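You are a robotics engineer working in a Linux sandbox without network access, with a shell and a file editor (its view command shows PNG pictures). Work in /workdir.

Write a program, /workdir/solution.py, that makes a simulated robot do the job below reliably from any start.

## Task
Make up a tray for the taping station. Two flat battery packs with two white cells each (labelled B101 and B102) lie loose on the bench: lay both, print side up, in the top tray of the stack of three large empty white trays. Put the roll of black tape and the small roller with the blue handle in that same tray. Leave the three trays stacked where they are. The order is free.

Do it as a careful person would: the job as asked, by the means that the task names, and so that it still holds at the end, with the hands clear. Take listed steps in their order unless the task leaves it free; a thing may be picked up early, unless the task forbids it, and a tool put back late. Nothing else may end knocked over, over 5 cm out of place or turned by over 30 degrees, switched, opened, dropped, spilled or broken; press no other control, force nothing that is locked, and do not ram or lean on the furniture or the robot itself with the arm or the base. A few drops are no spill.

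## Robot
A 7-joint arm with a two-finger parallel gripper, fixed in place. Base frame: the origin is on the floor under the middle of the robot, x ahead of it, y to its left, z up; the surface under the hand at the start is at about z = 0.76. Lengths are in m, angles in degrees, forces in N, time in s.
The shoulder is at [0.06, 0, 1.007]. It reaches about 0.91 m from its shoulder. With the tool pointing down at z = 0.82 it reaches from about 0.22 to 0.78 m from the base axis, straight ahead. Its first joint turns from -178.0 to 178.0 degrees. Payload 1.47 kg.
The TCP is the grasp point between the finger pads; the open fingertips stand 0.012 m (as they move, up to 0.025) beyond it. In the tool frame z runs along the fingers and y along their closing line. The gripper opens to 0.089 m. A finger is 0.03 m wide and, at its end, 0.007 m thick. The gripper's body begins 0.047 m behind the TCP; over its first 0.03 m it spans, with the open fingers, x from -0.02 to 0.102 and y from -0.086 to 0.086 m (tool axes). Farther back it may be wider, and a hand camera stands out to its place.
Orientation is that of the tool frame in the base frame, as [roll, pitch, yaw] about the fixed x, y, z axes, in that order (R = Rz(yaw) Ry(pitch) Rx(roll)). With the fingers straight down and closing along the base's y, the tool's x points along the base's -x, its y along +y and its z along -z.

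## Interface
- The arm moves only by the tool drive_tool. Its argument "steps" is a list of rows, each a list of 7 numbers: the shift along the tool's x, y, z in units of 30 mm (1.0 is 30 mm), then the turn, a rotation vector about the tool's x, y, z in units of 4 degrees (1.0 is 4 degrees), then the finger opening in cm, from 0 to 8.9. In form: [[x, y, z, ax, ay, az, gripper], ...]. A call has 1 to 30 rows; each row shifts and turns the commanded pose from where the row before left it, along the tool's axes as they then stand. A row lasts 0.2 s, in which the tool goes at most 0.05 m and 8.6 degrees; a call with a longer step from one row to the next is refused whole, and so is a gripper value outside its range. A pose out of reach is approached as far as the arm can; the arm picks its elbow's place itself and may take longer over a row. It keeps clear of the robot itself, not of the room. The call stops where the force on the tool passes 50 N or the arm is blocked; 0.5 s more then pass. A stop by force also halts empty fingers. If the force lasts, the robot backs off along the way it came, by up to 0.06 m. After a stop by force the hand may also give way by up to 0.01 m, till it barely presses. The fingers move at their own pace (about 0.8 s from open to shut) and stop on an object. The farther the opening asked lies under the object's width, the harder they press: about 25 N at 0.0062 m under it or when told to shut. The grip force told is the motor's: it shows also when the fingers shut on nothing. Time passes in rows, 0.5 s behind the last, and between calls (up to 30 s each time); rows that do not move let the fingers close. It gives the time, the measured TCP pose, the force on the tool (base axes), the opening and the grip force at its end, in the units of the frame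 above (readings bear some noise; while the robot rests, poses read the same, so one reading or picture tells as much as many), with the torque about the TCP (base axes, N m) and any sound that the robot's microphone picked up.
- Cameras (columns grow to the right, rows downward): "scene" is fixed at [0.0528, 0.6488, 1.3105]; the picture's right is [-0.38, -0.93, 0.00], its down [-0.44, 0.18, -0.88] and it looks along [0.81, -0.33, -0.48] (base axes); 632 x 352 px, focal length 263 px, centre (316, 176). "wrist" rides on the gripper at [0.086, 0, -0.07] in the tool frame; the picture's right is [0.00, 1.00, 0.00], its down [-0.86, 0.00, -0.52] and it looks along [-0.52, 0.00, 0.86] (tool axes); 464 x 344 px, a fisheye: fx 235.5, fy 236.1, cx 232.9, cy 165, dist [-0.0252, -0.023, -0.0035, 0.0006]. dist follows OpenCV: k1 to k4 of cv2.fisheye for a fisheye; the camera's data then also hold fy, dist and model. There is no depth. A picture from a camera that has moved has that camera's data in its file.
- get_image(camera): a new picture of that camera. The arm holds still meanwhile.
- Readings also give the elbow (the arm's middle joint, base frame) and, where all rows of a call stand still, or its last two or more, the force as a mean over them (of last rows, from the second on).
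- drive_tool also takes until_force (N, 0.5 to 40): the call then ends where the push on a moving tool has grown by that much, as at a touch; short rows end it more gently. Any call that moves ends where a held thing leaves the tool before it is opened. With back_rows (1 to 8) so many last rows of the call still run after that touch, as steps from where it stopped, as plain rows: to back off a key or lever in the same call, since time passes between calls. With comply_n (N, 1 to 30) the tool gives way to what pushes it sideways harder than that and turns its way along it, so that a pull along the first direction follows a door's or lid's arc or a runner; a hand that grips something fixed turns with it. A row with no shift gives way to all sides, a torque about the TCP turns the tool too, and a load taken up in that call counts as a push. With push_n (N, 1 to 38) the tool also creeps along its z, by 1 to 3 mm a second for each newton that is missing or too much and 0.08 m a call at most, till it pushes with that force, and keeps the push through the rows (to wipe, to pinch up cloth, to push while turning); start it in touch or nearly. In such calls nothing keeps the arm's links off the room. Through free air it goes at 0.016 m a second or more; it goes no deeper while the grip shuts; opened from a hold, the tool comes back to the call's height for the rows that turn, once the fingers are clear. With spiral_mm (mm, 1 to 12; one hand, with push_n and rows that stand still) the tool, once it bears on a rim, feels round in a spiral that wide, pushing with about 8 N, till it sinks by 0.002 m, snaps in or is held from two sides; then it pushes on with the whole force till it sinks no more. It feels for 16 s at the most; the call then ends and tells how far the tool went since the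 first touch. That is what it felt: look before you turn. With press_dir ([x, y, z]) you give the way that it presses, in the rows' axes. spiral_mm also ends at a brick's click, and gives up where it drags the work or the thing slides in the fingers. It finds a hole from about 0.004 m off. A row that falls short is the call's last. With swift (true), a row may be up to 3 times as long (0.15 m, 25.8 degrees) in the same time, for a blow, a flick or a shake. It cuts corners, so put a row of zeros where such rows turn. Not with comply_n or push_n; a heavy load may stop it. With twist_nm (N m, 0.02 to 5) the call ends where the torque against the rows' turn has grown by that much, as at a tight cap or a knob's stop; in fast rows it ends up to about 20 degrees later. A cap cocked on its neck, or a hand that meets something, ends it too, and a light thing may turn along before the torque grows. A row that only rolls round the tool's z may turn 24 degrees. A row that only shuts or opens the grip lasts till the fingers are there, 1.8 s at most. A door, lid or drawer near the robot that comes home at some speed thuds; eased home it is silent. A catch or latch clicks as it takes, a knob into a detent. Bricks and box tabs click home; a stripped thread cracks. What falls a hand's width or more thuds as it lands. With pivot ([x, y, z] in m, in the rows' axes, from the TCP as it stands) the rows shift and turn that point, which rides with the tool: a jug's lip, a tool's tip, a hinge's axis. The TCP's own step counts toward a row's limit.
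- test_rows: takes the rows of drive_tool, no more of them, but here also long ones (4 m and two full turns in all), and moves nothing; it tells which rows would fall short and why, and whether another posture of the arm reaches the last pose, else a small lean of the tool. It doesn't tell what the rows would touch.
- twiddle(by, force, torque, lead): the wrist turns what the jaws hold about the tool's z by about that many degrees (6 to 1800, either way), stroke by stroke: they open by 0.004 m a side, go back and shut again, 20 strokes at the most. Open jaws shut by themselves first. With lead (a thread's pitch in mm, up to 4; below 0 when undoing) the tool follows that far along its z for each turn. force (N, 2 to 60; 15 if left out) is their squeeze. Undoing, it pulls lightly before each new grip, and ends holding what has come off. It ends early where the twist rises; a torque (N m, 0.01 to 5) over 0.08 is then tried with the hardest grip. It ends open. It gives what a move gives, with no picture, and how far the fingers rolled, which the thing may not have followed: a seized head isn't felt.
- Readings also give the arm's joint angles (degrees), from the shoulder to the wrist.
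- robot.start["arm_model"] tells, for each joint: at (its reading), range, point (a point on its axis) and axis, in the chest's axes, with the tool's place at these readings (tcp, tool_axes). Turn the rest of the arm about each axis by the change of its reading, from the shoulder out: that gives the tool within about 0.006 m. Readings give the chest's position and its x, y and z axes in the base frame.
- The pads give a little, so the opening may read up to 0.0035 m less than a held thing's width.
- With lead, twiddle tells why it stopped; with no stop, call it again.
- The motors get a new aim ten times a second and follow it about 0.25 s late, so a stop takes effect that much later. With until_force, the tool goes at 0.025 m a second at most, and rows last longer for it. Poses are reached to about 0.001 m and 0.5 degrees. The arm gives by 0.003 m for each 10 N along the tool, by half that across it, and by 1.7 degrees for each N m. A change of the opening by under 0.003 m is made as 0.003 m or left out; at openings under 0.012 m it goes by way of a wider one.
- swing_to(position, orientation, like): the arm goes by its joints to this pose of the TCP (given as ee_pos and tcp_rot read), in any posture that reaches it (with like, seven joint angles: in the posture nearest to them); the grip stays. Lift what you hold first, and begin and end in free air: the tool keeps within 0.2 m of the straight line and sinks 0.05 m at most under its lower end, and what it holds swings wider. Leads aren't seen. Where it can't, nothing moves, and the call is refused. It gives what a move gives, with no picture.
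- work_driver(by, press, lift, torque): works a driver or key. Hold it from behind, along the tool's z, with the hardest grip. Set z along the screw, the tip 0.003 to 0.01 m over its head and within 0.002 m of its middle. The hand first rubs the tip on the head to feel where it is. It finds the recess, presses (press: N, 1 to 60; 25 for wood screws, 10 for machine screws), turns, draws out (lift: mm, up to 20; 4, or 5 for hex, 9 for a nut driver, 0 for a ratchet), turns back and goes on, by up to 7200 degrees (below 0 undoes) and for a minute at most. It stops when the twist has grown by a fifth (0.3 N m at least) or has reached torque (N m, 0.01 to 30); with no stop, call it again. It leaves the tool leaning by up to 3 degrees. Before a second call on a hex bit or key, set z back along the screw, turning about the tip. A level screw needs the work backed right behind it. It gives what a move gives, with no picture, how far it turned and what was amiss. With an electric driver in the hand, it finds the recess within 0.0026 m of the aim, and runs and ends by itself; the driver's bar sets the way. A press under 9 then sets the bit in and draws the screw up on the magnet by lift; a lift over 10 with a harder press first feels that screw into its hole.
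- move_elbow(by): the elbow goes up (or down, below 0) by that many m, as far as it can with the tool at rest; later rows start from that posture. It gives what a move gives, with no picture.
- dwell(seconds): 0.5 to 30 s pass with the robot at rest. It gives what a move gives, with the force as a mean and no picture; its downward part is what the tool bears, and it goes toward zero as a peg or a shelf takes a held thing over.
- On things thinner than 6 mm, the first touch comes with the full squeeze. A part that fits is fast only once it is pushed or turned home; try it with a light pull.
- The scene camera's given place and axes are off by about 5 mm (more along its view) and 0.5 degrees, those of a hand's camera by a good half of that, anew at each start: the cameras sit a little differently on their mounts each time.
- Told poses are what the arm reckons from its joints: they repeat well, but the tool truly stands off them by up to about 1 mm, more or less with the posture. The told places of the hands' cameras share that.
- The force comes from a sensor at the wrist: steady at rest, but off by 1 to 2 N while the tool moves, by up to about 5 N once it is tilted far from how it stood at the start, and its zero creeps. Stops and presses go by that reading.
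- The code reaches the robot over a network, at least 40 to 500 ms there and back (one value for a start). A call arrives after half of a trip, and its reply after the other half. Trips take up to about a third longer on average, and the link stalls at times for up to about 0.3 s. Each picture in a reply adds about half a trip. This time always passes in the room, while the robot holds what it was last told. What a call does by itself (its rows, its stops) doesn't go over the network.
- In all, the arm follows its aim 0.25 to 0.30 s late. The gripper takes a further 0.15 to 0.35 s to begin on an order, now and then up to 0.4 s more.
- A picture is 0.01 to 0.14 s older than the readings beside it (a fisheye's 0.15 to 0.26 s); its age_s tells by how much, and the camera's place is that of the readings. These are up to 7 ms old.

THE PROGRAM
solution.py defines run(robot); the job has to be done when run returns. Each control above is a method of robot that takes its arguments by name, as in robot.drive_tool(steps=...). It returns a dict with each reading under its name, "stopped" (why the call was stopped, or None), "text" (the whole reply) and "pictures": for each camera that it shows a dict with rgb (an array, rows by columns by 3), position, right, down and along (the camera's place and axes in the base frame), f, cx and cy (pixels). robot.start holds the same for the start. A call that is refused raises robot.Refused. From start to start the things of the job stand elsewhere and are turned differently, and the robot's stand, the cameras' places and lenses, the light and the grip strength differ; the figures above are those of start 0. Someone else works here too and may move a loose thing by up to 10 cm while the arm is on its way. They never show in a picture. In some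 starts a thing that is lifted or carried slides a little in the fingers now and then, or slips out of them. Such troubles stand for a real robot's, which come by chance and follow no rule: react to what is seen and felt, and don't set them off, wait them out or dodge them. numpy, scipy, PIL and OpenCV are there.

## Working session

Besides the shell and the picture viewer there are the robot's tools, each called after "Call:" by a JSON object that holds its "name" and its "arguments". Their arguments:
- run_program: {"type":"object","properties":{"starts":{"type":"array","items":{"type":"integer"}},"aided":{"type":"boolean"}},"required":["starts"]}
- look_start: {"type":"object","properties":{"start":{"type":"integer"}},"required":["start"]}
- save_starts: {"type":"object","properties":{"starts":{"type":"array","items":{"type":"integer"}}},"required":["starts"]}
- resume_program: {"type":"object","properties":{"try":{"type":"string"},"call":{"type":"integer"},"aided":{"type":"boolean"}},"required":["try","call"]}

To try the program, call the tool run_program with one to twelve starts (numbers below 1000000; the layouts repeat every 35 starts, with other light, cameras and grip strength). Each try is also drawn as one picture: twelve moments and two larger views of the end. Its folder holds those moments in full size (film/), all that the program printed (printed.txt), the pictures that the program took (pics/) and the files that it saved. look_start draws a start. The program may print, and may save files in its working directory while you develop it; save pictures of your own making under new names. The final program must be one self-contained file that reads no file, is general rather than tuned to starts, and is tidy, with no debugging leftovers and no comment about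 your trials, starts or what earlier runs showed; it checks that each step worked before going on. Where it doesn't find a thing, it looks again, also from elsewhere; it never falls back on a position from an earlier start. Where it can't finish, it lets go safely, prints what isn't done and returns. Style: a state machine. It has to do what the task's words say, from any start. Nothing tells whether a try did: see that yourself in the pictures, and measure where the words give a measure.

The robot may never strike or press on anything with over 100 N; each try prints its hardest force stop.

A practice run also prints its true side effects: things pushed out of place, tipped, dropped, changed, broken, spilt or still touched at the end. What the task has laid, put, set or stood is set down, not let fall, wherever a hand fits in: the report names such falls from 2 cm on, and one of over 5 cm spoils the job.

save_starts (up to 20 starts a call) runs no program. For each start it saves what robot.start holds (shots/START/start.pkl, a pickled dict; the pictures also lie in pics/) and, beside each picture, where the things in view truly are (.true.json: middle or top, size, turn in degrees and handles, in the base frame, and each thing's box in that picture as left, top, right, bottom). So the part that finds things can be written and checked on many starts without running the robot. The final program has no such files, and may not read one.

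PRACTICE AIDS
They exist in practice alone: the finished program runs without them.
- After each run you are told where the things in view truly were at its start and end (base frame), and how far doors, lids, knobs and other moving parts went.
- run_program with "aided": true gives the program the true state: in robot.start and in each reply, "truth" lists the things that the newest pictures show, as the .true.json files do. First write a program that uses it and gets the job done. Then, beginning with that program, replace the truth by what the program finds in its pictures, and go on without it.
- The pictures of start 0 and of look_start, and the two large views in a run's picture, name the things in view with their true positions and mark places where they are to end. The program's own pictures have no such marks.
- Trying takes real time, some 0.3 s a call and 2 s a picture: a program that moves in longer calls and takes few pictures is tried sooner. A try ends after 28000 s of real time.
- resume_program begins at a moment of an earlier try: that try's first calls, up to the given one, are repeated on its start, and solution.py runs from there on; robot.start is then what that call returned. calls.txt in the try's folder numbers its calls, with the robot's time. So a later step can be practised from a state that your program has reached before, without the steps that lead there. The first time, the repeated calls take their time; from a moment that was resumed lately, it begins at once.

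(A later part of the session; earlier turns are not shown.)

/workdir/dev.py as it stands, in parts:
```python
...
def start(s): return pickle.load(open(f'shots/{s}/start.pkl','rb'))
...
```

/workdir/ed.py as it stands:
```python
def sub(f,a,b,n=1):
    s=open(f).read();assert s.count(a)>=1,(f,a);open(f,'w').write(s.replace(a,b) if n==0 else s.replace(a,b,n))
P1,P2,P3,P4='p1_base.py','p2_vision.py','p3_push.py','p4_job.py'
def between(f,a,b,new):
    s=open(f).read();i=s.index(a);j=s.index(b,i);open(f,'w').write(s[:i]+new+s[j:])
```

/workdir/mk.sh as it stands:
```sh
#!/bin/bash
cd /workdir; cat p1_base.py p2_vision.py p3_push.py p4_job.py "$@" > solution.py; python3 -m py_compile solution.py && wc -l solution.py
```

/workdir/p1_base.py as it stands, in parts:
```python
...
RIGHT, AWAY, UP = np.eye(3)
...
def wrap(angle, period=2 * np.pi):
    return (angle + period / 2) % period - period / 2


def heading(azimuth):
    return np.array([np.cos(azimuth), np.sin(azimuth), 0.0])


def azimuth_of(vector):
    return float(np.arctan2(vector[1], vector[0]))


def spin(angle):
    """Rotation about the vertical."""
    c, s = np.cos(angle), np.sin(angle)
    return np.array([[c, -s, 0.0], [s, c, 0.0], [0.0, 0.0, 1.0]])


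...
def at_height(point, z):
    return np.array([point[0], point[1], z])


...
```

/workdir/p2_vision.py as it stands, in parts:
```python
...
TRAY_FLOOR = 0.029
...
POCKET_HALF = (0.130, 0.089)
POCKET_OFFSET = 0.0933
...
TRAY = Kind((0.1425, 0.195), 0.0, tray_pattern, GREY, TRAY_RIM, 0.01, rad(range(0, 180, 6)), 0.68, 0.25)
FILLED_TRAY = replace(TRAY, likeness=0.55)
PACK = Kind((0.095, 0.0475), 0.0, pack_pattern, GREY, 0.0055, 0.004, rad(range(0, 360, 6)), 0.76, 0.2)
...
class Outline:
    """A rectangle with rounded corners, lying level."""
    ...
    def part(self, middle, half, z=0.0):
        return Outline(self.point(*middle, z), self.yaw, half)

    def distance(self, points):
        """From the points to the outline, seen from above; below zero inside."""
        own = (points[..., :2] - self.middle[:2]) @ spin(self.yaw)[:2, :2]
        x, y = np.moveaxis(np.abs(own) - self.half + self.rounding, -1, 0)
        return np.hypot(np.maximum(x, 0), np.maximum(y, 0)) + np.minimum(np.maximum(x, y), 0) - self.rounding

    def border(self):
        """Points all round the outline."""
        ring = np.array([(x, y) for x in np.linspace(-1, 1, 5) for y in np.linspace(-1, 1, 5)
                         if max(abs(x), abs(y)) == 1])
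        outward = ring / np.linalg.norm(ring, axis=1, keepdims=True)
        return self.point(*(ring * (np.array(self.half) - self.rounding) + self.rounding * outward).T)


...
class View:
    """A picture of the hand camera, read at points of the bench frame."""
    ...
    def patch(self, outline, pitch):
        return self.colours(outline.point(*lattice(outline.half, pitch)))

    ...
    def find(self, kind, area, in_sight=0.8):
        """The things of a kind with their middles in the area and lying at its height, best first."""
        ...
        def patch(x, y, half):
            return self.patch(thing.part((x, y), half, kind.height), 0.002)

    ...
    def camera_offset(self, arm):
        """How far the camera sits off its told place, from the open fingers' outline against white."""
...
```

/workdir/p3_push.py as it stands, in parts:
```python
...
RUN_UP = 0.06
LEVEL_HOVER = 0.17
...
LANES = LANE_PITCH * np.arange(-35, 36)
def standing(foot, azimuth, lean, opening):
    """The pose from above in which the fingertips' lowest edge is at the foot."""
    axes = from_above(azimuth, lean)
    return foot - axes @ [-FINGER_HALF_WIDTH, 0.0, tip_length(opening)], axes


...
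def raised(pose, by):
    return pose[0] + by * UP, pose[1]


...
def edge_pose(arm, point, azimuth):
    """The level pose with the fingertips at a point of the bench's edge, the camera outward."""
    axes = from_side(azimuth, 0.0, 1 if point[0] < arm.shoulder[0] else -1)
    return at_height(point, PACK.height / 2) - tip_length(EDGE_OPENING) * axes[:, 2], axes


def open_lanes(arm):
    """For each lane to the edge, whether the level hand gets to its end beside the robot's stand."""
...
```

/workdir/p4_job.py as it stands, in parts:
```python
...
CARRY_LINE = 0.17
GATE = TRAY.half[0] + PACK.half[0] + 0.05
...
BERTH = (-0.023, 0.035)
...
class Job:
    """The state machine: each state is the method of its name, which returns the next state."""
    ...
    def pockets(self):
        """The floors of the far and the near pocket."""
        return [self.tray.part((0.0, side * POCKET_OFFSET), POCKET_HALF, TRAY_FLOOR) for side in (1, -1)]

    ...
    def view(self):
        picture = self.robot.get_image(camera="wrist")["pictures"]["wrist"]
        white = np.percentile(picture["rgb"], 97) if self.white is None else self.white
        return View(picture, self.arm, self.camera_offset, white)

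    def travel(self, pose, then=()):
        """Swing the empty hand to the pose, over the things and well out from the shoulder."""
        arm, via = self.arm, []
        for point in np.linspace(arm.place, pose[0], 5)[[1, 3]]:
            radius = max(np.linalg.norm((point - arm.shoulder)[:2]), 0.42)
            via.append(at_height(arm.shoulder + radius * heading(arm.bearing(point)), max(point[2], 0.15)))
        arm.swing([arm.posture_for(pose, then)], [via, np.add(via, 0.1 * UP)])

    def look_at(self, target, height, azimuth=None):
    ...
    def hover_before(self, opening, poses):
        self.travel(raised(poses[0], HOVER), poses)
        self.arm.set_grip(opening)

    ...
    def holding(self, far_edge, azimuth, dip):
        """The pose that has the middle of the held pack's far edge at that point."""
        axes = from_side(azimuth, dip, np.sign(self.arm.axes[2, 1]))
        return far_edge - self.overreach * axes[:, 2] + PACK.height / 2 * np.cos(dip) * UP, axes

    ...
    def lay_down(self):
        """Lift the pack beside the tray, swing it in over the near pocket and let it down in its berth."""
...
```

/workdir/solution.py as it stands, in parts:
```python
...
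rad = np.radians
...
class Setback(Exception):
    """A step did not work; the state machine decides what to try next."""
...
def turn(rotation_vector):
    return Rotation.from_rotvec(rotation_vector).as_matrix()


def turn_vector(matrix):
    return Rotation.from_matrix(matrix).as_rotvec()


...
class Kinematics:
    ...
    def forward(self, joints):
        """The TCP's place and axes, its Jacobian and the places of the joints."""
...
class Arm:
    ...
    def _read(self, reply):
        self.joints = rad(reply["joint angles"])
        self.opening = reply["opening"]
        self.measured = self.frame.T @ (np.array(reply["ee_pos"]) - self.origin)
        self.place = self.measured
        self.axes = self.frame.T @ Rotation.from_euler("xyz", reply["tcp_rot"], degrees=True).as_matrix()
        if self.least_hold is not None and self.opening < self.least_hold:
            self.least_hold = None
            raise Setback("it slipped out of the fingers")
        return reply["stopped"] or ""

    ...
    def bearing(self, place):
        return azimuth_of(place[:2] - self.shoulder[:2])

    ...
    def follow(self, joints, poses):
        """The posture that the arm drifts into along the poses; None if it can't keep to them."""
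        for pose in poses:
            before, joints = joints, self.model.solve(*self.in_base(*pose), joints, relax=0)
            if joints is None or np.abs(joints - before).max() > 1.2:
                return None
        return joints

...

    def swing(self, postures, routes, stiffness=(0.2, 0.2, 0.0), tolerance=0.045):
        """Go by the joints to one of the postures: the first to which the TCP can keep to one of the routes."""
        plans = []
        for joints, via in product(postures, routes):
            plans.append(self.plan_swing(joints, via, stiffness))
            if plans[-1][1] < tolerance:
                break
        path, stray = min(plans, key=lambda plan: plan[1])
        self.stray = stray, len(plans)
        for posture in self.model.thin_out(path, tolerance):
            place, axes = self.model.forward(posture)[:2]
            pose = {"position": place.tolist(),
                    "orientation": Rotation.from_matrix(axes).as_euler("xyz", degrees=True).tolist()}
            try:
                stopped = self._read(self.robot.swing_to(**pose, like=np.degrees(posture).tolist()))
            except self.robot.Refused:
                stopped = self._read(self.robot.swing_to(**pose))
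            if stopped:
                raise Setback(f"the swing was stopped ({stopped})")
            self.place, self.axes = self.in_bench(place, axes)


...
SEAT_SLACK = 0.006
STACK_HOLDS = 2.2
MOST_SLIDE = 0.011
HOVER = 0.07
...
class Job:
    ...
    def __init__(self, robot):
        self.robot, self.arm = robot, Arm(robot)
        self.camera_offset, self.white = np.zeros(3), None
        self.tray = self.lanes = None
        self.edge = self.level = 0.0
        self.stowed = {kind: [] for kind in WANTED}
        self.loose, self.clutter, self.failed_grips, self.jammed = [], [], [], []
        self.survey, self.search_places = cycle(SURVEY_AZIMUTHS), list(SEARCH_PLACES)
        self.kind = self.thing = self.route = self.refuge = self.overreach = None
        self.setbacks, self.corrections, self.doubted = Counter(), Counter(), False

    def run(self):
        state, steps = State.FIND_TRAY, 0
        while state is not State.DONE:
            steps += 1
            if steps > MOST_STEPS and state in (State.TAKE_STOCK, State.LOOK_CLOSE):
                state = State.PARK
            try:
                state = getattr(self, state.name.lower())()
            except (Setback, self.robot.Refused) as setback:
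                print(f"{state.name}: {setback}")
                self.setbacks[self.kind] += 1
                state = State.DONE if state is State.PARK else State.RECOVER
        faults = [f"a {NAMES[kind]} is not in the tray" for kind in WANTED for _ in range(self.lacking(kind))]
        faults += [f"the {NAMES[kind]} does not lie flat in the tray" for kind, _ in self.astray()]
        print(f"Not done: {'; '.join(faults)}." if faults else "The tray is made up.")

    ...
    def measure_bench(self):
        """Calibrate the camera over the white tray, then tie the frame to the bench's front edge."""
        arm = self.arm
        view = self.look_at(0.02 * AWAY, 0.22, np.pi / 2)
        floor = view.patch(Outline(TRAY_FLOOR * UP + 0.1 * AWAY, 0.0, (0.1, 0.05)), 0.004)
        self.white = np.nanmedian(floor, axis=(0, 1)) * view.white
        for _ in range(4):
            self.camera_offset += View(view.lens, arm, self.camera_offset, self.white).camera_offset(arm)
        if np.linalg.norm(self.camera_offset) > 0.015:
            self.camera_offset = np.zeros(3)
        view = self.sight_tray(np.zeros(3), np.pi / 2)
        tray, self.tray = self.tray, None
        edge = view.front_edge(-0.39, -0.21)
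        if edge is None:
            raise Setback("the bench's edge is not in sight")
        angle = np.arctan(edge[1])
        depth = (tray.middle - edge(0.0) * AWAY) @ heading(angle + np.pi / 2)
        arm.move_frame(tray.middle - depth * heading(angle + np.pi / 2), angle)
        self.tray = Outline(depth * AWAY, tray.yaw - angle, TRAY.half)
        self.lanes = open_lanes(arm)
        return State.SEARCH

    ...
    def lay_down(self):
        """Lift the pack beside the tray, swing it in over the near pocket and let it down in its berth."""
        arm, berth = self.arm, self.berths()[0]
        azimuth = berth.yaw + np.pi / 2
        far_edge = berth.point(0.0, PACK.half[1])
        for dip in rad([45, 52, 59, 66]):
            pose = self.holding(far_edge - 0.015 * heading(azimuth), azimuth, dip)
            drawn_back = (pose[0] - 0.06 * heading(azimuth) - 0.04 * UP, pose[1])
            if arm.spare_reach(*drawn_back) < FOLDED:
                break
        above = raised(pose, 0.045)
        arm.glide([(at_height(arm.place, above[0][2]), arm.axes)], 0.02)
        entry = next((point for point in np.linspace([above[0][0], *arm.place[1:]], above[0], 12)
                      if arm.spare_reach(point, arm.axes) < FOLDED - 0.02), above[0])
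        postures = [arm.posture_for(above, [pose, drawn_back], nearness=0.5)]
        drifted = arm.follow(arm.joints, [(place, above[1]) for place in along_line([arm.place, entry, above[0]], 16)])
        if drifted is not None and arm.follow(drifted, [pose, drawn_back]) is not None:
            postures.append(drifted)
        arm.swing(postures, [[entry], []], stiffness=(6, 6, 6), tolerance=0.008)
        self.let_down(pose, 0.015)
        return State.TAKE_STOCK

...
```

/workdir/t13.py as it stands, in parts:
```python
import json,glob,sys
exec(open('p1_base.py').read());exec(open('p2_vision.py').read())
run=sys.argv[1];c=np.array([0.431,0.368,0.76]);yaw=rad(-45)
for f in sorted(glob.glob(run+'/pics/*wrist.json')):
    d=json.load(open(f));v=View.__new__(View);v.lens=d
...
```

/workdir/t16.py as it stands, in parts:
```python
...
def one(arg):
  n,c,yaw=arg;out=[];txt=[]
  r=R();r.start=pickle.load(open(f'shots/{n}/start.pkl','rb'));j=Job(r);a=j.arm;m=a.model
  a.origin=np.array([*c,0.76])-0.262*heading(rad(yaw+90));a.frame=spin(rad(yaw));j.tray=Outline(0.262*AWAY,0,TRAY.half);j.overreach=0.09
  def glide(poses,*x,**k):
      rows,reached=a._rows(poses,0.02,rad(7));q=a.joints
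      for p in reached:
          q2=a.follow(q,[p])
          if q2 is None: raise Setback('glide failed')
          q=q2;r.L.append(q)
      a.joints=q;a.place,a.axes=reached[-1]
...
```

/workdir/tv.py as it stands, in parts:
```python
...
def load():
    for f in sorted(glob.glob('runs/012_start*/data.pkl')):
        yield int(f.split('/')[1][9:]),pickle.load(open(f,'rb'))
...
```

```bash
cd /workdir && ls runs/042_start134 runs/042_start134/film; cat runs/042_start134/printed.txt; python3 - <<'EOF'
import cv2,glob
f=sorted(glob.glob('runs/042_start134/pics/*wrist.png'))[-1];print(f)
m=cv2.imread(f)[20:300,100:380];cv2.imwrite('v/a.png',cv2.resize(m,None,fx=3.5,fy=3.5,interpolation=cv2.INTER_CUBIC))
EOF
sed -n 140,300p p2_vision.py
```

```text
runs/042_start134:
calls.txt
film
film.png
pics
printed.txt
solution.py

runs/042_start134/film:
00_0s.png
01_25s.png
02_43s.png
03_69s.png
04_93s.png
05_115s.png
06_149s.png
07_183s.png
08_228s.png
09_287s.png
10_344s.png
11_412s.png
SET_DOWN: it slipped out of the fingers
PICK_UP: the roller is no longer where it was seen
The tray is made up.
runs/042_start134/pics/266_wrist.png
    picture_spread = np.maximum(total(picture ** 2, used) / count - picture_mean ** 2, 1e-4)
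    pattern_spread = np.maximum(total(seen, pattern ** 2) / count - pattern_mean ** 2, 0.05)
    return both / np.sqrt(picture_spread * pattern_spread), both / pattern_spread, count / used.sum()


def masked(values):
    return np.isfinite(values).astype(np.float32), np.nan_to_num(values).astype(np.float32)


# ---------------------------------------------------------------- seeing

class View:
    """A picture of the hand camera, read at points of the bench frame."""

    FIELD = 1.05

    def __init__(self, picture, arm, offset, white):
        axes = np.column_stack([picture["right"], picture["down"], picture["along"]])
        place, self.axes = arm.in_bench(np.array(picture["position"]), axes)
        self.place = place + arm.axes @ offset
        self.lens, self.white = picture, white
        self.whole = (picture["rgb"] / white).astype(np.float32)
        hand = np.zeros(self.whole.shape[:2], np.uint8)
        inner, tip = arm.opening / 2 - 0.004, tip_length(arm.opening) + 0.003
        finger = [(x, y, z) for x in (-0.019, 0.019)
                  for y, z in [(inner, tip), (inner + 0.016, tip), (inner, -0.03), (inner + 0.03, -0.03)]]
        body = [(x, y, z) for x, z in [(0.016, -0.022), (-0.03, -0.06)] for y in (0.0, 0.03, 0.06, 0.1)]
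        for corners in (finger, body):
            for side in (1, -1):
                pixels = self.project(arm.place + (np.array(corners) * [1, side, 1]) @ arm.axes.T)[0]
                cv2.fillConvexPoly(hand, cv2.convexHull(pixels.astype(np.int32)), 1)
        self.clear = np.where(hand[..., None], np.float32(np.nan), self.whole)

    def levelled(self, pivot, slope):
        """The view in which a plane that is turned by this rotation about the pivot lies level."""
        view = copy(self)
        view.place, view.axes = pivot + turn(-slope) @ (self.place - pivot), turn(-slope) @ self.axes
        return view

    def project(self, points):
        """The pixels of the points and their angles off the fisheye's axis."""
        lens, local = self.lens, (points - self.place) @ self.axes
        across = np.hypot(local[..., 0], local[..., 1]) + 1e-9
        angle = np.arctan2(across, local[..., 2])
        scale = angle * np.polyval([*lens["dist"][::-1], 1.0], angle ** 2) / across
        return local[..., :2] * scale[..., None] * [lens["f"], lens["fy"]] + [lens["cx"], lens["cy"]], angle

    def colours(self, points, with_hand=False):
        """The colours at a grid of points; NaN where a point is out of sight."""
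        pixels, angle = self.project(points)
        pixels[angle > self.FIELD] = -10
        return cv2.remap(self.whole if with_hand else self.clear, pixels.astype(np.float32), None,
                         cv2.INTER_LINEAR, borderValue=(np.nan,) * 3)

    def patch(self, outline, pitch):
        return self.colours(outline.point(*lattice(outline.half, pitch)))

    def darkening(self, points, directions, reach, pitch, with_hand=False):
        """How far from each point, along its direction, the picture darkens most, and how steeply."""
        steps = np.arange(-reach, reach, pitch)
        grey = self.colours(points[:, None] + steps[:, None] * directions[:, None], with_hand) @ GREY
        slope = np.nan_to_num(ndimage.gaussian_filter1d(grey, 3.0, order=1, mode="nearest"))
        return steps[slope.argmin(axis=1)], -slope.min(axis=1)

    def find(self, kind, area, in_sight=0.8):
        """The things of a kind with their middles in the area and lying at its height, best first."""
        x, y = lattice([np.hypot(*kind.half) * 1.12 - 0.5 * kind.rounding] * 2, kind.pitch)
        points = area.point(*lattice(np.array(area.half) + x.max(), kind.pitch), kind.height)
        plan = masked(self.colours(points) @ kind.channel)
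        scores = []
        for yaw in kind.turns:
            c, s = np.cos(yaw), np.sin(yaw)
            likeness, contrast, share = compare(lambda a, b: cv2.matchTemplate(a, b, cv2.TM_CCORR), *plan,
                                                *masked(kind.pattern(c * x + s * y, c * y - s * x, area.backdrop)))
            scores.append(likeness * (share > in_sight) * (contrast > 0.7 * kind.contrast))
        best, turns = np.max(scores, axis=0), np.argmax(scores, axis=0)
        middles = points[len(x) // 2:, len(x) // 2:][:best.shape[0], :best.shape[1]] - kind.height * UP
        found, needed = {}, kind.likeness * (0.8 if kind is PACK and area.backdrop is None else 1.0)
        for _ in range(4):
            peak = np.unravel_index(best.argmax(), best.shape)
            if best[peak] < 0.8 * needed:
                break
            guess = Outline(middles[peak], area.yaw + kind.turns[turns[peak]], kind.half, kind.rounding)
            best[guess.distance(middles) < min(kind.half)] = 0
            thing, likeness, contrast, share = self._refine(kind, guess)
            if likeness > needed and contrast > kind.contrast and self._is_whole(kind, thing):
                found[self._lead_side(thing) if kind is PACK and not thing.on_tray else thing] = likeness + 0.3 * share
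        return sorted(found, key=found.get, reverse=True)

    def misses(self, kind, thing):
        """Whether enough of the thing's place is in sight to tell that it lies there no longer."""
        seen, likeness, _, share = self._refine(kind, thing)
        return share > 0.45 and (likeness < 0.8 * kind.likeness or np.linalg.norm(seen.middle - thing.middle) > 0.007)

    def clutter(self, known):
        """Outlines of the other bright or orange things on the bench."""
        pitch = 0.005
        points = Outline(np.array([self.place[0], 0.22, 0.0]), 0.0, (0.6, 0.2)).point(*lattice((0.6, 0.2), pitch))
        plan = np.nan_to_num(self.colours(points))
        mask = ((plan @ GREY > 0.55) | (plan @ WARMTH > 0.25)) & (clearance(points, known) > 0.01)
        mask = cv2.morphologyEx(mask.astype(np.uint8), cv2.MORPH_CLOSE, np.ones((3, 3)))
        outlines = []
        for contour in cv2.findContours(mask, cv2.RETR_EXTERNAL, cv2.CHAIN_APPROX_SIMPLE)[0]:
            middle, size, angle = cv2.minAreaRect(contour)
            if min(size) * pitch > 0.06 and cv2.contourArea(contour) > 0.4 * np.prod(size):
                middle = points[0, 0] + pitch * at_height(middle, 0.0)
                outlines.append(Outline(middle, rad(angle), pitch * np.array(size) / 2))
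        return outlines

    def _refine(self, kind, guess):
        pitch, size = kind.pitch / 4, np.hypot(*kind.half)
        x, y = lattice(np.array(kind.half) * 1.2, pitch)
        pattern = masked(kind.pattern(x, y, guess.backdrop))
        plan = self.patch(guess.part((0, 0), np.array(kind.half) * 1.2 + 16 * pitch, kind.height), pitch) @ kind.channel

        def rate(change):
            rotation = spin(change[2] * pitch / size)[:2, :2]
            shift = change[:2] + np.array(plan.shape[::-1]) // 2 - rotation @ (np.array(x.shape[::-1]) // 2)
            cut = cv2.warpAffine(plan, np.column_stack([rotation, shift]), x.shape[::-1],
                                 flags=cv2.INTER_LINEAR | cv2.WARP_INVERSE_MAP, borderValue=np.nan)
            return compare(np.vdot, *masked(cut), *pattern)

        simplex = np.vstack([np.zeros(3), 2 * np.eye(3)])
        change = minimize(lambda change: -rate(change)[0], np.zeros(3), method="Nelder-Mead", bounds=[(-12, 12)] * 3,
                          options={"initial_simplex": simplex, "xatol": 0.1, "fatol": 1e-3}).x
        thing = Outline(guess.point(*change[:2] * pitch), guess.yaw + change[2] * pitch / size,
                        kind.half, kind.rounding)
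        return thing, *rate(change)

    def _is_whole(self, kind, thing):
        """A pattern may match by chance: a handle must be blue, a core tan, and a pack's bar and ends dark."""
        def patch(x, y, half):
            return self.patch(thing.part((x, y), half, kind.height), 0.002)

        if kind is ROLLER:
            handle = patch(-0.028, 0.0, (0.035, 0.005))
            return np.mean(handle[..., 2] > 1.25 * handle[..., 0] + 0.05) > 0.4
        if kind is UPENDED_TAPE:
            core = patch(0.0, 0.0, (0.004, 0.014))
            return np.mean(core @ REDNESS < 0.55 * core @ WARMTH) > 0.7
        if kind is PACK:
            left, bar, right = (patch(x, -0.005, (0.004, 0.034)) @ GREY for x in (-0.02, 0.0, 0.02))
            least = bar + 0.25
            for x in (-0.092, 0.092) if thing.on_tray else ():
                least = np.fmax(least, (patch(x, -0.005, (0.012, 0.034)) @ GREY).min(axis=1, keepdims=True) + 0.12)
            return np.mean(np.minimum(left, right) > least) > 0.5
        return True

    def _spread(self, outline, channel, low, high):
        values = self.patch(outline, 0.001) @ channel
        return np.subtract(*np.nanpercentile(values, [high, low])) if np.isfinite(values).mean() > 0.7 else np.nan

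    def _lead_side(self, pack):
        """The cells look alike every way round: the red lead and the printed codes tell which it is."""
        def red(way, x):
            return self._spread(way.part((x, 0.054), (0.014, 0.006), PACK.height), REDNESS, 30, 92)

        def evidence(way):
            codes = [self._spread(way.part((x, -0.034), (0.008, 0.007), PACK.height), GREY, 10, 90) - 0.06
                     for x in (-0.075, 0.024)]
            return np.nansum([3 * (red(way, LEAD_MIDDLE[0]) - 0.04), *codes])
```

View /workdir/v/a.png

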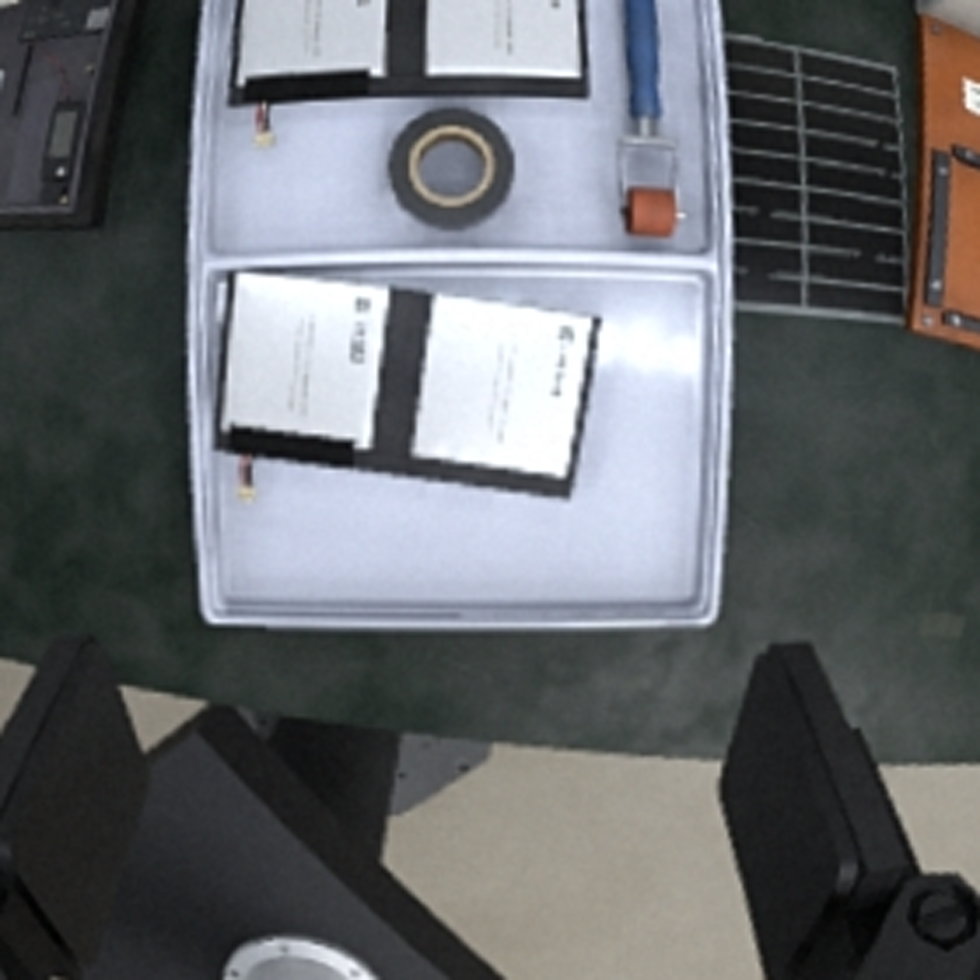

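```bash
cd /workdir && cat > t17.py <<'EOF'
import json,glob,sys
exec(open('p1_base.py').read());exec(open('p2_vision.py').read())
for run in sorted(sum([glob.glob(g) for g in sys.argv[1:]],[])):
    f=sorted(glob.glob(run+'/pics/*wrist.json'))[-1]
    d=json.load(open(f));v=View.__new__(View);v.lens=d
    yaw=azimuth_of(d['right']);c=at_height(d['position'],0.76)+0.06*heading(yaw+np.pi/2)
    v.place=spin(yaw).T@(np.array(d['position'])-c);v.axes=spin(yaw).T@np.column_stack([d['right'],d['down'],d['along']])
    im=cv2.imread(f[:-4]+'png')[...,::-1];v.whole=v.clear=(im/np.percentile(im,97)).astype('f4')
    t=v.find(FILLED_TRAY,Outline(np.zeros(3),0,(.12,.12)),in_sight=.4)[0]
    t=Outline(t.middle,wrap(t.yaw,np.pi),TRAY.half)
    pk=[t.part((0.0, s * POCKET_OFFSET), POCKET_HALF, TRAY_FLOOR) for s in (1, -1)]
    print(run[-3:],[round(1000*min(p.distance(x.border()).max() for p in pk),1) for x in v.find(PACK,t.part((0,0),TRAY.half,TRAY_FLOOR))],end='; ')
EOF
OMP_NUM_THREADS=1 python3 t17.py 'runs/04[012]_*'
```

```text
Traceback (most recent call last):
  File "/workdir/t17.py", line 4, in <module>
    f=sorted(glob.glob(run+'/pics/*wrist.json'))[-1]
      ~~~~~~~~~~~~~~~~~~~~~~~~~~~~~~~~~~~~~~~~~~^^^^
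IndexError: list index out of range
```

```bash
cd /workdir && ls runs/040_start105 runs/041_start128; OMP_NUM_THREADS=1 python3 t17.py 'runs/042_*'; echo; OMP_NUM_THREADS=1 python3 t17.py 'runs/041_*'
```

```text
129 [np.float64(0.3), np.float64(-3.6)]; 130 [np.float64(0.4), np.float64(0.4)]; 131 [np.float64(3.0), np.float64(4.7)]; 132 [np.float64(-1.6), np.float64(0.6)]; 133 [np.float64(4.0), np.float64(6.2)]; 134 [np.float64(1.3), np.float64(3.1)]; 135 [np.float64(-2.7), np.float64(-5.6)]; 136 [np.float64(-6.3), np.float64(-0.9)]; 137 [np.float64(-5.3), np.float64(-0.9)]; 138 [np.float64(2.0), np.float64(3.5)]; 139 [np.float64(-2.5), np.float64(-2.6)]; 158 [np.float64(-0.4), np.float64(-1.3)]; ls: cannot access 'runs/040_start105': No such file or directory
ls: cannot access 'runs/041_start128': No such file or directory
Traceback (most recent call last):
  File "/workdir/t17.py", line 4, in <module>
    f=sorted(glob.glob(run+'/pics/*wrist.json'))[-1]
      ~~~~~~~~~~~~~~~~~~~~~~~~~~~~~~~~~~~~~~~~~~^^^^
IndexError: list index out of range
```

```bash
cd /workdir && sed -n 1,125p p2_vision.py; ls runs | tr '\n' ' ' | tail -c 900
```

```text
# ---------------------------------------------------------------- the things and how they look

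GREY = np.array([1, 1, 1], np.float32) / 3
WARMTH = np.array([1, 0, -1], np.float32)
REDNESS = np.array([1, -1, 0], np.float32)

TRAY_FLOOR = 0.029
TRAY_DIVIDER = 0.038
TRAY_RIM = 0.043
ON_WALLS = (TRAY_FLOOR + TRAY_RIM) / 2
POCKET_HALF = (0.130, 0.089)
POCKET_OFFSET = 0.0933
LEAD_MIDDLE = (0.074, 0.061)
LEAD_HALF = (0.007, 0.014)
FINGER_CORNERS = np.array([(0.015, 0.051, 0.0), (0.015, 0.051, 0.012), (0.015, 0.0445, 0.012),
                           (-0.015, 0.0445, 0.012), (-0.015, 0.0445, -0.02)])


def within(x, y, half_x, half_y):
    return (np.abs(x) < half_x) & (np.abs(y) < half_y)


def tray_pattern(x, y, _):
    """The white rim against the dark top."""
    return np.select([within(x, y, 0.112, 0.164), within(x, y, 0.136, 0.188), within(x, y, 0.16, 0.212)],
                     [np.nan, 1.0, 0.0], np.nan)


def pack_pattern(x, y, backdrop):
    """Two white cells in a dark frame against the backdrop; where that is unknown, the inner part alone."""
    cells = within(np.abs(x) - 0.0497, y + 0.005, 0.0392, 0.041)
    glossy = within(x - 0.051, y - 0.04, 0.034, 0.009)
    if backdrop is None:
        return np.where(within(x, y - 0.002, 0.082, 0.044) & ~glossy, cells, np.nan)
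    around = within(x, y, 0.103, 0.057) & ((backdrop > 0) | (y < 0.0475))
    return np.select([glossy, cells, within(x, y, 0.0935, 0.0475), around], [np.nan, 1.0, 0.0, backdrop], np.nan)


def tape_pattern(x, y, _):
    """The tan core."""
    radius = np.hypot(x, y)
    return np.select([np.abs(radius - 0.0187) < 0.0024, radius < 0.03], [1.0, 0.0], np.nan)


def upended_tape_pattern(x, y, _):
    """The inside of the core, seen at a slant."""
    return np.select([np.hypot(x / 0.008, y / 0.019) < 1, np.hypot(x / 0.017, y / 0.03) < 1], [1.0, 0.0], np.nan)


def roller_pattern(x, y, _):
    """The blue handle and the orange wheel."""
    return np.select([within(x + 0.028, y, 0.041, 0.008), within(x - 0.065, y, 0.013, 0.0115),
                      within(x - 0.004, y, 0.08, 0.017)], [-1.0, 1.4, 0.0], np.nan)


@dataclass(frozen=True, eq=False)
class Kind:
    """A thing's outline, and its pattern: in which colour mix, how high, how fine, how alike."""
    half: tuple
    rounding: float
    pattern: object
    channel: object
    height: float
    pitch: float
    turns: object
    likeness: float
    contrast: float


TRAY = Kind((0.1425, 0.195), 0.0, tray_pattern, GREY, TRAY_RIM, 0.01, rad(range(0, 180, 6)), 0.68, 0.25)
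FILLED_TRAY = replace(TRAY, likeness=0.55)
PACK = Kind((0.095, 0.0475), 0.0, pack_pattern, GREY, 0.0055, 0.004, rad(range(0, 360, 6)), 0.76, 0.2)
TAPE = Kind((0.031, 0.031), 0.031, tape_pattern, WARMTH, 0.019, 0.0016, [0.0], 0.55, 0.04)
UPENDED_TAPE = Kind((0.017, 0.031), 0.0, upended_tape_pattern, WARMTH, 0.031, 0.002, rad(range(0, 180, 15)), 0.55, 0.06)
ROLLER = Kind((0.078, 0.016), 0.0, roller_pattern, WARMTH, 0.011, 0.004, rad(range(0, 360, 8)), 0.76, 0.1)


@dataclass(frozen=True, eq=False)
class Outline:
    """A rectangle with rounded corners, lying level."""
    middle: np.ndarray
    yaw: float
    half: tuple
    rounding: float = 0.0
    overturned: bool = False

    @property
    def on_bench(self):
        return self.middle[2] < 0.002

    @property
    def on_tray(self):
        return self.middle[2] > TRAY_FLOOR - 0.002

    @property
    def backdrop(self):
        """How bright it is all round: on the bench, on the tray's floor; None on the tray's walls."""
        return 0.0 if self.on_bench else 0.9 if abs(self.middle[2] - TRAY_FLOOR) < 0.002 else None

    def point(self, x, y, z=0.0):
        return self.middle + np.stack(np.broadcast_arrays(x, y, z), axis=-1) @ spin(self.yaw).T

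    def part(self, middle, half, z=0.0):
        return Outline(self.point(*middle, z), self.yaw, half)

    def distance(self, points):
        """From the points to the outline, seen from above; below zero inside."""
        own = (points[..., :2] - self.middle[:2]) @ spin(self.yaw)[:2, :2]
        x, y = np.moveaxis(np.abs(own) - self.half + self.rounding, -1, 0)
        return np.hypot(np.maximum(x, 0), np.maximum(y, 0)) + np.minimum(np.maximum(x, y), 0) - self.rounding

    def border(self):
        """Points all round the outline."""
        ring = np.array([(x, y) for x in np.linspace(-1, 1, 5) for y in np.linspace(-1, 1, 5)
                         if max(abs(x), abs(y)) == 1])
        outward = ring / np.linalg.norm(ring, axis=1, keepdims=True)
        return self.point(*(ring * (np.array(self.half) - self.rounding) + self.rounding * outward).T)


def clearance(points, outlines):
    return np.min([np.ones(points.shape[:-1])] + [outline.distance(points) for outline in outlines], axis=0)


_start34 025_start4 025_start6 026_start6 027_start23 027_start24 027_start27 027_start32 027_start34 027_start6 028_start23 029_start23 030_start17 030_start22 030_start23 030_start28 030_start30 031_start23 032_start35 032_start37 032_start38 032_start41 032_start57 033_start37 033_start38 034_start37 034_start38 035_start37 035_start38 036_start105 036_start106 036_start107 036_start108 036_start109 036_start110 036_start111 036_start112 036_start113 036_start114 036_start115 036_start116 037_start117 037_start118 037_start119 037_start120 037_start121 037_start122 037_start123 037_start124 037_start125 037_start126 037_start127 037_start128 038_start123 039_start123 040_start123 041_start123 042_start129 042_start130 042_start131 042_start132 042_start133 042_start134 042_start135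 042_start136 042_start137 042_start138 042_start139 042_start158 043_start134 044_start134 045_start134 
```

```bash
cd /workdir && cat > t17.py <<'EOF'
import json,glob,sys,pickle
exec(open('p1_base.py').read());exec(open('p2_vision.py').read())
st=pickle.load(open('shots/0/start.pkl','rb'));w=st['pictures']['wrist']
T=Rotation.from_euler('xyz',st['tcp_rot'],degrees=True).as_matrix()
MR=T.T@np.column_stack([w['right'],w['down'],w['along']]);MP=T.T@(np.array(w['position'])-st['ee_pos'])
class A:
    opening=0.089
    def in_bench(s,p,a): return spin(s.yaw).T@(p-s.c),spin(s.yaw).T@a
def view(f,off,white=None):
    d=json.load(open(f));d['rgb']=cv2.imread(f[:-4]+'png')[...,::-1];a=A()
    a.yaw=azimuth_of(d['right']);a.c=at_height(d['position'],0.76)+0.06*heading(a.yaw+np.pi/2)
    R=np.column_stack([d['right'],d['down'],d['along']])@MR.T
    a.place,a.axes=a.in_bench(np.array(d['position'])-R@MP,R)
    return View(d,a,off,np.percentile(d['rgb'],97) if white is None else white),a
for run in sorted(sum([glob.glob(g) for g in sys.argv[1:]],[])):
    fs=sorted(glob.glob(run+'/pics/*wrist.json'))
    f=next(f for f in fs if abs(json.load(open(f))['position'][2]-0.98)<0.01)
    off=np.zeros(3);v,a=view(f,off)
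    white=np.nanmedian(v.patch(Outline(TRAY_FLOOR*UP+0.02*AWAY,0.0,(0.1,0.05)),0.004),axis=(0,1))*v.white
    for _ in range(4): v,a=view(f,off,white);off=off+v.camera_offset(a)
    v,a=view(fs[-1],off,white)
    t=v.find(FILLED_TRAY,Outline(np.zeros(3),0,(.12,.12)),in_sight=.4)[0]
    t=Outline(t.middle,wrap(t.yaw,np.pi),TRAY.half)
    pk=[t.part((0.0, s * POCKET_OFFSET), POCKET_HALF, TRAY_FLOOR) for s in (1, -1)]
    o=[]
    for x in sorted(v.find(PACK,t.part((0,0),TRAY.half,TRAY_FLOOR)),key=lambda x:-x.middle[1]):
        p=min(pk,key=lambda p:p.distance(x.middle));own=(x.border()-p.middle)@spin(p.yaw)
        o.append(((np.abs(own[:,:2])-POCKET_HALF).max(axis=0)*1000).round(1).tolist()+[round(np.degrees(wrap(x.yaw-p.yaw,np.pi)),1).item()])
    print(run[-3:],(off*1000).round(1),o)
EOF
OMP_NUM_THREADS=1 python3 t17.py 'runs/042_*' 'runs/03[67]_*'
```

```text
105 [-3.1  1.   0.7] [[-12.7, -1.7, -0.6], [-15.0, 0.8, 0.0]]
106 [-0.7  2.   2.3] [[-11.8, -2.4, -0.3], [-11.0, -0.7, -0.1]]
107 [-2.7 -0.5  1.7] [[-13.3, -2.6, -0.2], [-13.0, 1.1, -0.0]]
108 [-0.9 -0.2  1.9] [[-9.8, -0.3, -0.4], [-12.0, 0.8, -0.0]]
109 [0.5 0.3 0.9] [[-13.9, -2.5, -0.1], [-12.2, 0.6, 0.0]]
110 [ 4.8  0.1 -2.9] [[-11.5, -3.1, -0.2], [-12.0, 0.4, -0.1]]
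111 [ 4.3 -1.1  1.1] [[-6.4, -1.0, -0.3], [-9.9, -1.2, -0.0]]
112 [ 3.  -2.1 -2.2] [[-10.9, -0.7, -0.1], [-11.4, -0.6, 0.1]]
113 [-1.   0.4  1.7] [[-13.8, -3.3, -0.3], [-11.6, 0.2, -0.3]]
114 [-2.8  0.6  0.9] [[-9.8, -0.1, -0.3], [-11.8, 0.8, 0.0]]
115 [0.9 1.  2.8] [[-10.9, -0.8, -0.3], [-13.0, 0.7, 0.0]]
116 [-2.4  1.7  6.5] [[-11.8, -1.4, -0.5], [-11.1, -1.5, -0.6]]
117 [-3.7 -3.5  5.6] [[-12.4, -4.7, -0.4], [-11.6, 0.4, 0.2]]
118 [ 0.2  1.9 -2. ] [[-12.8, -0.7, -0.2], [-14.3, 0.9, 0.2]]
119 [-0.2 -1.6 -1.4] [[-10.5, -0.9, -0.1], [-13.0, 1.0, 0.1]]
120 [2.  1.1 3. ] [[-10.9, -1.4, -0.1], [-12.0, -0.4, -0.0]]
121 [-0.7  1.1 -0.1] [[-10.7, -0.3, -0.6], [-10.7, -0.9, -0.1]]
122 [ 2.9  2.4 -1. ] [[-12.9, -3.7, -1.1], [-11.6, -0.1, -0.0]]
123 [-1.3 -0.8 -2.9] [[-12.4, -0.7, -0.3], [-5.4, 0.8, -0.5]]
124 [-5.4 -3.   1.4] [[-11.8, 1.1, -0.4], [-12.5, 1.9, 0.2]]
125 [-0.1 -1.2 -1.1] [[-8.0, -5.2, -0.0], [-11.0, -0.2, 0.0]]
126 [-1.6  0.2  7.1] [[-8.8, 0.1, -0.6], [-9.0, 0.8, -0.0]]
127 [-3.9 -0.1  2.2] [[-13.0, -0.6, -0.1], [-11.0, 0.5, 0.0]]
128 [-0.4  0.8  0.4] [[-13.4, 0.4, -0.3], [-13.2, 1.1, -0.3]]
129 [ 1.1  0.1 -5.6] [[-12.2, -1.7, -0.1], [-12.9, -0.3, 0.1]]
130 [0.1 2.7 3.6] [[-12.2, -0.3, -0.1], [-12.9, 0.8, -0.0]]
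131 [-3.5  2.6  3.1] [[-10.3, 0.7, -0.2], [-12.5, 1.2, 0.2]]
132 [ 0.2 -1.3  3.5] [[-11.4, -2.6, -0.1], [-10.9, 1.1, 0.2]]
133 [-1.  -1.4  6.7] [[-11.7, 0.2, -0.2], [-12.1, 0.8, 0.0]]
134 [-3.   5.1  2. ] [[-6.3, -1.0, -0.1], [-0.1, 2.0, -7.9]]
135 [ 0.1 -1.8 -1.3] [[-11.2, -5.3, -0.5], [-10.8, -3.5, 0.3]]
136 [ 1.3 -0.5 -2.2] [[-12.9, -5.4, -0.1], [-10.8, -0.8, -0.2]]
137 [ 3.6 -0.6  0.8] [[-11.9, -5.1, -0.4], [-11.9, -0.9, -0.0]]
138 [-2.8  0.5  6.9] [[-8.9, -1.5, -0.0], [-11.0, 0.2, 0.0]]
139 [-3.  -0.1  3.5] [[-10.6, -3.9, -0.1], [-8.7, -2.3, -0.2]]
158 [ 0.2 -0.5  0.3] [[-13.2, -1.1, 0.0], [-12.8, -0.1, -0.4]]
```

```bash
cd /workdir && cat > e_.py <<'EOF'
from ed import *
sub(P1,'''        self.stray = stray, len(plans)
''','''        if stray > limit:
            raise Setback("the hand cannot keep to its way")
''')
sub(P1,"stiffness=(0.2, 0.2, 0.0), tolerance=0.045):","stiffness=(0.2, 0.2, 0.0), tolerance=0.045, limit=np.inf):")
sub(P4,"tolerance=0.008)","tolerance=0.008, limit=0.02)")
sub(P4,"        self.tray = self.lanes = None\n","        self.tray = self.tray_home = self.lanes = None\n")
sub(P4,"        self.tray = Outline(depth * AWAY, tray.yaw - angle, TRAY.half)\n","        self.tray = self.tray_home = Outline(depth * AWAY, tray.yaw - angle, TRAY.half)\n")
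sub(P4,'''        print(f"Not done''','''        if self.tray and np.linalg.norm(self.tray.middle - self.tray_home.middle) > STACK_SLACK:
            faults.append("the stack of trays is out of its place")
        print(f"Not done''')
sub(P4,"STACK_HOLDS = 2.2\n","STACK_SLACK = 0.045\nSTACK_HOLDS = 2.2\n")
EOF
python3 e_.py; ./mk.sh; awk 'length>120' solution.py
OMP_NUM_THREADS=1 python3 t16.py "[('        if stray > limit:','        self.stray = stray, len(plans)\n        if stray > limit:')]"; head -c 1500 runs/042_start134/calls.txt
```

```text
1609 solution.py
29 1 75 stray 0 3 [   3.   62.  103.  146. -107.   88.   21.] [-46.  85. 108. 147. -99.  79. -31.]
29 1 75 stray 0 3 [   1.   54.  103.  145. -103.   80.   22.] [-48.  79. 107. 147. -96.  73. -30.]
29 1 75 stray 0 3 [  -1.   49.  103.  145. -101.   76.   23.] [-49.  75. 107. 147. -94.  69. -30.]
29 1 75 stray 0 3 [   5.   68.  106.  146. -108.   95.   18.] [ -44.   91.  109.  147. -101.   85.  -32.]
  if stray > limit:','        self.stray = stray, len(plans)\n        if stray > limit:')] 
 262 lowest [64. 65. 65. 65. 65. 66. 66. 66. 66. 66.] n<55 0 swings 6.3 jump 109.0 mast 0.072 t 0.5 j4 174.0 j6 -30.0 elbow 1.017
1 1.7 s swing_to
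2 3.6 s swing_to
3 5.4 s swing_to
4 5.5 s get_image
5 7.3 s swing_to
6 8.5 s drive_tool
7 8.6 s get_image
8 10.2 s swing_to
9 10.3 s get_image
10 14.5 s swing_to
11 14.6 s get_image
12 17.1 s swing_to
13 17.1 s get_image
14 19.4 s swing_to
15 19.6 s get_image
16 21.4 s drive_tool
17 25.5 s drive_tool
18 27.3 s drive_tool
19 29.2 s drive_tool
20 30.8 s drive_tool
21 32.1 s drive_tool
22 34.9 s swing_to
23 37.6 s drive_tool
24 37.7 s get_image
25 41.0 s swing_to
26 41.1 s get_image
27 42.8 s swing_to
28 42.8 s get_image
29 45.8 s swing_to
30 45.8 s get_image
31 46.7 s drive_tool
32 48.8 s swing_to
33 49.8 s swing_to
34 49.9 s get_image
35 52.5 s swing_to
36 52.5 s get_image
37 54.2 s swing_to
38 54.2 s get_image
39 56.4 s swing_to
40 58.4 s drive_tool
41 62.0 s drive_tool
42 63.8 s drive_tool
43 69.2 s drive_tool
44 71.2 s drive_tool
45 73.1 s drive_tool
46 74.7 s drive_tool
47 76.3 s drive_tool
48 77.3 s drive_tool
49 79.4 s swing_to
50 81.6 s drive_tool
51 81.6 s get_image
52 84.4 s swing_to
53 84.4 s get_image
54 86.0 s swing_to
55 86.1 s get_image
56 88.0 s swing_to
57 90.0 s drive_tool
58 90.1 s get_image
59 93.3 s drive_tool
60 95.4 s drive_tool
61 101.4 s drive_tool
62 102.8 s drive_tool
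63 104.6 s swing_to
64 106.8 s drive_tool
65 106.9 s get_image
66 109.2 s swing_to
67 111.4 s drive_tool
68 111.4 s get_image
69 114.7 s drive_tool
70 116.7 s drive_tool
71 123.3 s drive_tool
72 125.7 s drive_tool
73 127.1 s drive_tool
74 129.4 s swing_to
75 131.4 s driv
```

```bash
cd /workdir && sed -n 1,60p p3_push.py && cat > t18.py <<'EOF'
import pickle,sys,time,json,glob
from multiprocessing import Pool
src=open('solution.py').read()
for a,b in eval(sys.argv[1])+[('        if stray > limit:','        self.stray = stray, len(plans)\n        if stray > limit:')]:
    assert a in src,a;src=src.replace(a,b)
exec(src)
class R:
    Refused=KeyError
    def swing_to(s,position,orientation,like):
        s.L.append(rad(like));return {'joint angles':like,'opening':.004,'ee_pos':position,'tcp_rot':orientation,'stopped':None}
LAY=[(29,(.431,.368),-45),(33,(.431,.439),-45),(25,(.515,.105),-90),(18,(.573,.368),-45),(0,(.665,-.095),-90),(22,(.765,-.045),-90)]
HAND=np.array([(0,.045,.012),(0,-.045,.012),(0,0,.025),(.1,0,-.06),(0,.086,-.06),(0,-.086,-.06)])
def one(arg):
  n,c,yaw=arg;out=[];txt=[];rng=np.random.default_rng(n)
  r=R();r.start=pickle.load(open(f'shots/{n}/start.pkl','rb'));j=Job(r);a=j.arm;m=a.model
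  a.origin=np.array([*c,0.76])-0.262*heading(rad(yaw+90));a.frame=spin(rad(yaw));j.tray=Outline(0.262*AWAY,0,TRAY.half);j.overreach=0.09
  a.place,a.axes=a.in_bench(*m.forward(a.joints)[:2])
  a.set_grip=lambda x:None;j.view=lambda:None;lanes=LANES[open_lanes(a)]
  def do(name,f):
    q=a.joints;r.L=[q]
    try: f()
    except Setback: return
    low=1
    for q0,q1 in zip(r.L,r.L[1:]):
      for qq in np.linspace(q0,q1,12):
        p,A=a.in_bench(*m.forward(qq)[:2]);P=p+HAND@A.T
        g=np.where(j.tray.distance(P)<0.01,0.05,np.where(P[:,1]>-0.04,0.02,-1));low=min(low,(P[:,2]-g).min())
    out.append((low,a.stray[0],len(r.L)-1))
    if low<0.01: txt.append(f'{n} {name} low {low*1000:.0f} stray {a.stray[0]*1000:.0f} {a.stray[1]} {np.degrees(q).round()} {np.degrees(r.L[-1]).round()}')
  for it in range(25):
    u=rng.choice([-1,1])*rng.uniform(.2,.45);P=np.array([u,rng.uniform(0,.22),0])
    do('look',lambda:j.look_at(P,0.27))
    F=P+rng.uniform(-.1,.1,3)*[1,1,0]
    if j.tray.distance(F)>0.01:
      pose=standing(F,a.bearing(F)+rng.uniform(-1.57,1.57),0,0)
      do('hover',lambda:j.hover_before(0,[pose]))
      do('look2',lambda:j.look_at(P,0.27))
    if it%2:
      u=lanes[np.abs(lanes-u).argmin()];p,A=edge_pose(a,np.array([u,0,0]),np.pi/2);b=(p-RUN_UP*AWAY,A)
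      do('edge',lambda:j.travel(raised(b,LEVEL_HOVER),[b,(p,A)]))
      if it%4==1:
        q=a.joints
        S=raised(j.holding(np.array([u,CARRY_LINE,0]),np.pi/2,rad(45)),.04);G=np.array([np.clip(u,-GATE,GATE),S[0][1],.1416])
        tw=turn_vector(A.T@S[1]);q=a.follow(q,[b]+[(p+t*(S[0]-p),A@turn(t*tw)) for t in np.linspace(0,1,8)]+[(x,S[1]) for x in np.linspace(S[0],G,6)])
        if q is not None:
          a.joints=q;a.place,a.axes=a.in_bench(*m.forward(q)[:2]);a.glide=lambda *x,**k:None;j.let_down=lambda *x:None
          j.stowed[PACK]=[] if it%8==1 else [j.pockets()[0].part(BERTH,PACK.half)];r.L=[];j.lay_down()
          q=a.follow(a.joints,[(a.place-t*np.array([0,.06,.01]),a.axes) for t in(.3,.6,1)])
          if q is not None: a.joints=q;a.place,a.axes=a.in_bench(*m.forward(q)[:2])
    do('tray',lambda:j.look_at(j.tray.middle-0.045*AWAY,0.45,np.pi/2))
  return out,txt
with Pool(2) as p: res=p.map(one,LAY,1)
for _,t in res:
    for l in t: print(l)
o=np.array(sum([r[0] for r in res],[]));print(len(o),'lowest',(np.sort(o[:,0])[:12]*1000).round(),'stray',(np.sort(o[:,1])[-8:]*1000).round(),'swings',o[:,2].mean())
EOF
sed -n 315,345p p4_job.py; time OMP_NUM_THREADS=1 python3 t18.py "[]"
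```

```text
# ---------------------------------------------------------------- planning

SPARE_REACH = 0.01
LEANS = rad([0, 15, 30, 45])
UTMOST_LEANS = rad([55, 65])
OVERHANG = 0.032
EDGE_OPENING = 0.03
RUN_UP = 0.06
LEVEL_HOVER = 0.17
RAKE_OPENING = 0.06
LANDING_GAP = 0.012
LANE_PITCH = 0.02
LANES = LANE_PITCH * np.arange(-35, 36)


def standing(foot, azimuth, lean, opening):
    """The pose from above in which the fingertips' lowest edge is at the foot."""
    axes = from_above(azimuth, lean)
    return foot - axes @ [-FINGER_HALF_WIDTH, 0.0, tip_length(opening)], axes


def astride(point, azimuth, lean, width):
    """The pose from above in which the pads hold a low thing at this point of the surface."""
    heel = FINGER_HALF_WIDTH * (1 - lean / rad(45))
    return standing(point - heel * heading(azimuth) + 0.002 * UP, azimuth, lean, width)


def raised(pose, by):
    return pose[0] + by * UP, pose[1]


def finger_marks(point, azimuth, opening):
    """Points that outline both fingers, seen from above."""
    return np.array([point + x * heading(azimuth) + side * (opening / 2 + y) * heading(azimuth + np.pi / 2)
                     for x, y in [(-0.015, 0.007), (0.0, 0.014), (0.015, 0.007)] for side in (1, -1)])


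def edge_pose(arm, point, azimuth):
    """The level pose with the fingertips at a point of the bench's edge, the camera outward."""
    axes = from_side(azimuth, 0.0, 1 if point[0] < arm.shoulder[0] else -1)
    return at_height(point, PACK.height / 2) - tip_length(EDGE_OPENING) * axes[:, 2], axes


def open_lanes(arm):
    """For each lane to the edge, whether the level hand gets to its end beside the robot's stand."""
    middle, axes = arm.in_bench(STAND_MIDDLE, np.eye(3))
    stand = Outline(middle, azimuth_of(axes[:, 0]), STAND_HALF)

    def is_open(u):
        before, there = (edge_pose(arm, np.array([u, v, 0.0]), np.pi / 2) for v in (-RUN_UP, 0.0))
        return (stand.distance(np.linspace(before[0], before[0] - 0.32 * AWAY, 7)).min() > 0.08
                and arm.spare_reach(*there) > 2 * SPARE_REACH
                and all(arm.postures(*raised(before, height)) for height in (0.0, LEVEL_HOVER)))

    return np.array([abs(u) > TRAY.half[0] + PACK.half[0] + 0.05 and is_open(u) for u in LANES])


def as_point(number):
        """Find the thing anew, near where it was seen or left; it may lie higher than was thought."""
        for rise in (0.0, 0.01):
            for thing in view.find(self.kind, Outline(self.thing.middle + rise * UP, 0.0, (0.11, 0.11)), in_sight=0.7):
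                if clearance(thing.middle, self.stowed[self.kind]) > 0:
                    self.take_up(self.kind, thing)
                    return True
        return False

    def look_close(self):
        target = self.thing.middle
        view = self.look_at(target, 0.24 + target[2])
        if not self.locate(view):
            if self.kind is TAPE and self.sees_upended_tape(view, target):
                return State.TOPPLE
            raise Setback(f"the {NAMES[self.kind]} is not in sight")
        if self.thing.middle[2] != target[2]:
            self.locate(view)
        if np.linalg.norm(self.thing.middle - target) > 0.05:
            return State.LOOK_CLOSE
        self.loose_things(view, target, (0.22, 0.18))
        edge = view.front_edge(-0.02, 0.02)
        if edge is not None and view.place[1] > -0.02 and abs(edge[1]) < 0.015:
            self.edge = edge(self.thing.middle[0])
        if self.kind is PACK:
            return State.PUSH if self.thing.on_bench else State.NUDGE
        return State.MAKE_ROOM if self.hemmed_in() else State.PICK_UP

    # ---- states: the tape and the roller

    def free_spots(self, behind, end_for_end):
        """Grip points in the tray, each with the hand's azimuth, those with the most room first."""
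643 lowest [32. 32. 32. 32. 32. 32. 32. 32. 33. 33. 33. 33.] stray [4. 4. 4. 4. 4. 4. 4. 4.] swings 1.385692068429238
real	0m24.456s
user	0m46.232s
sys	0m0.102s
```

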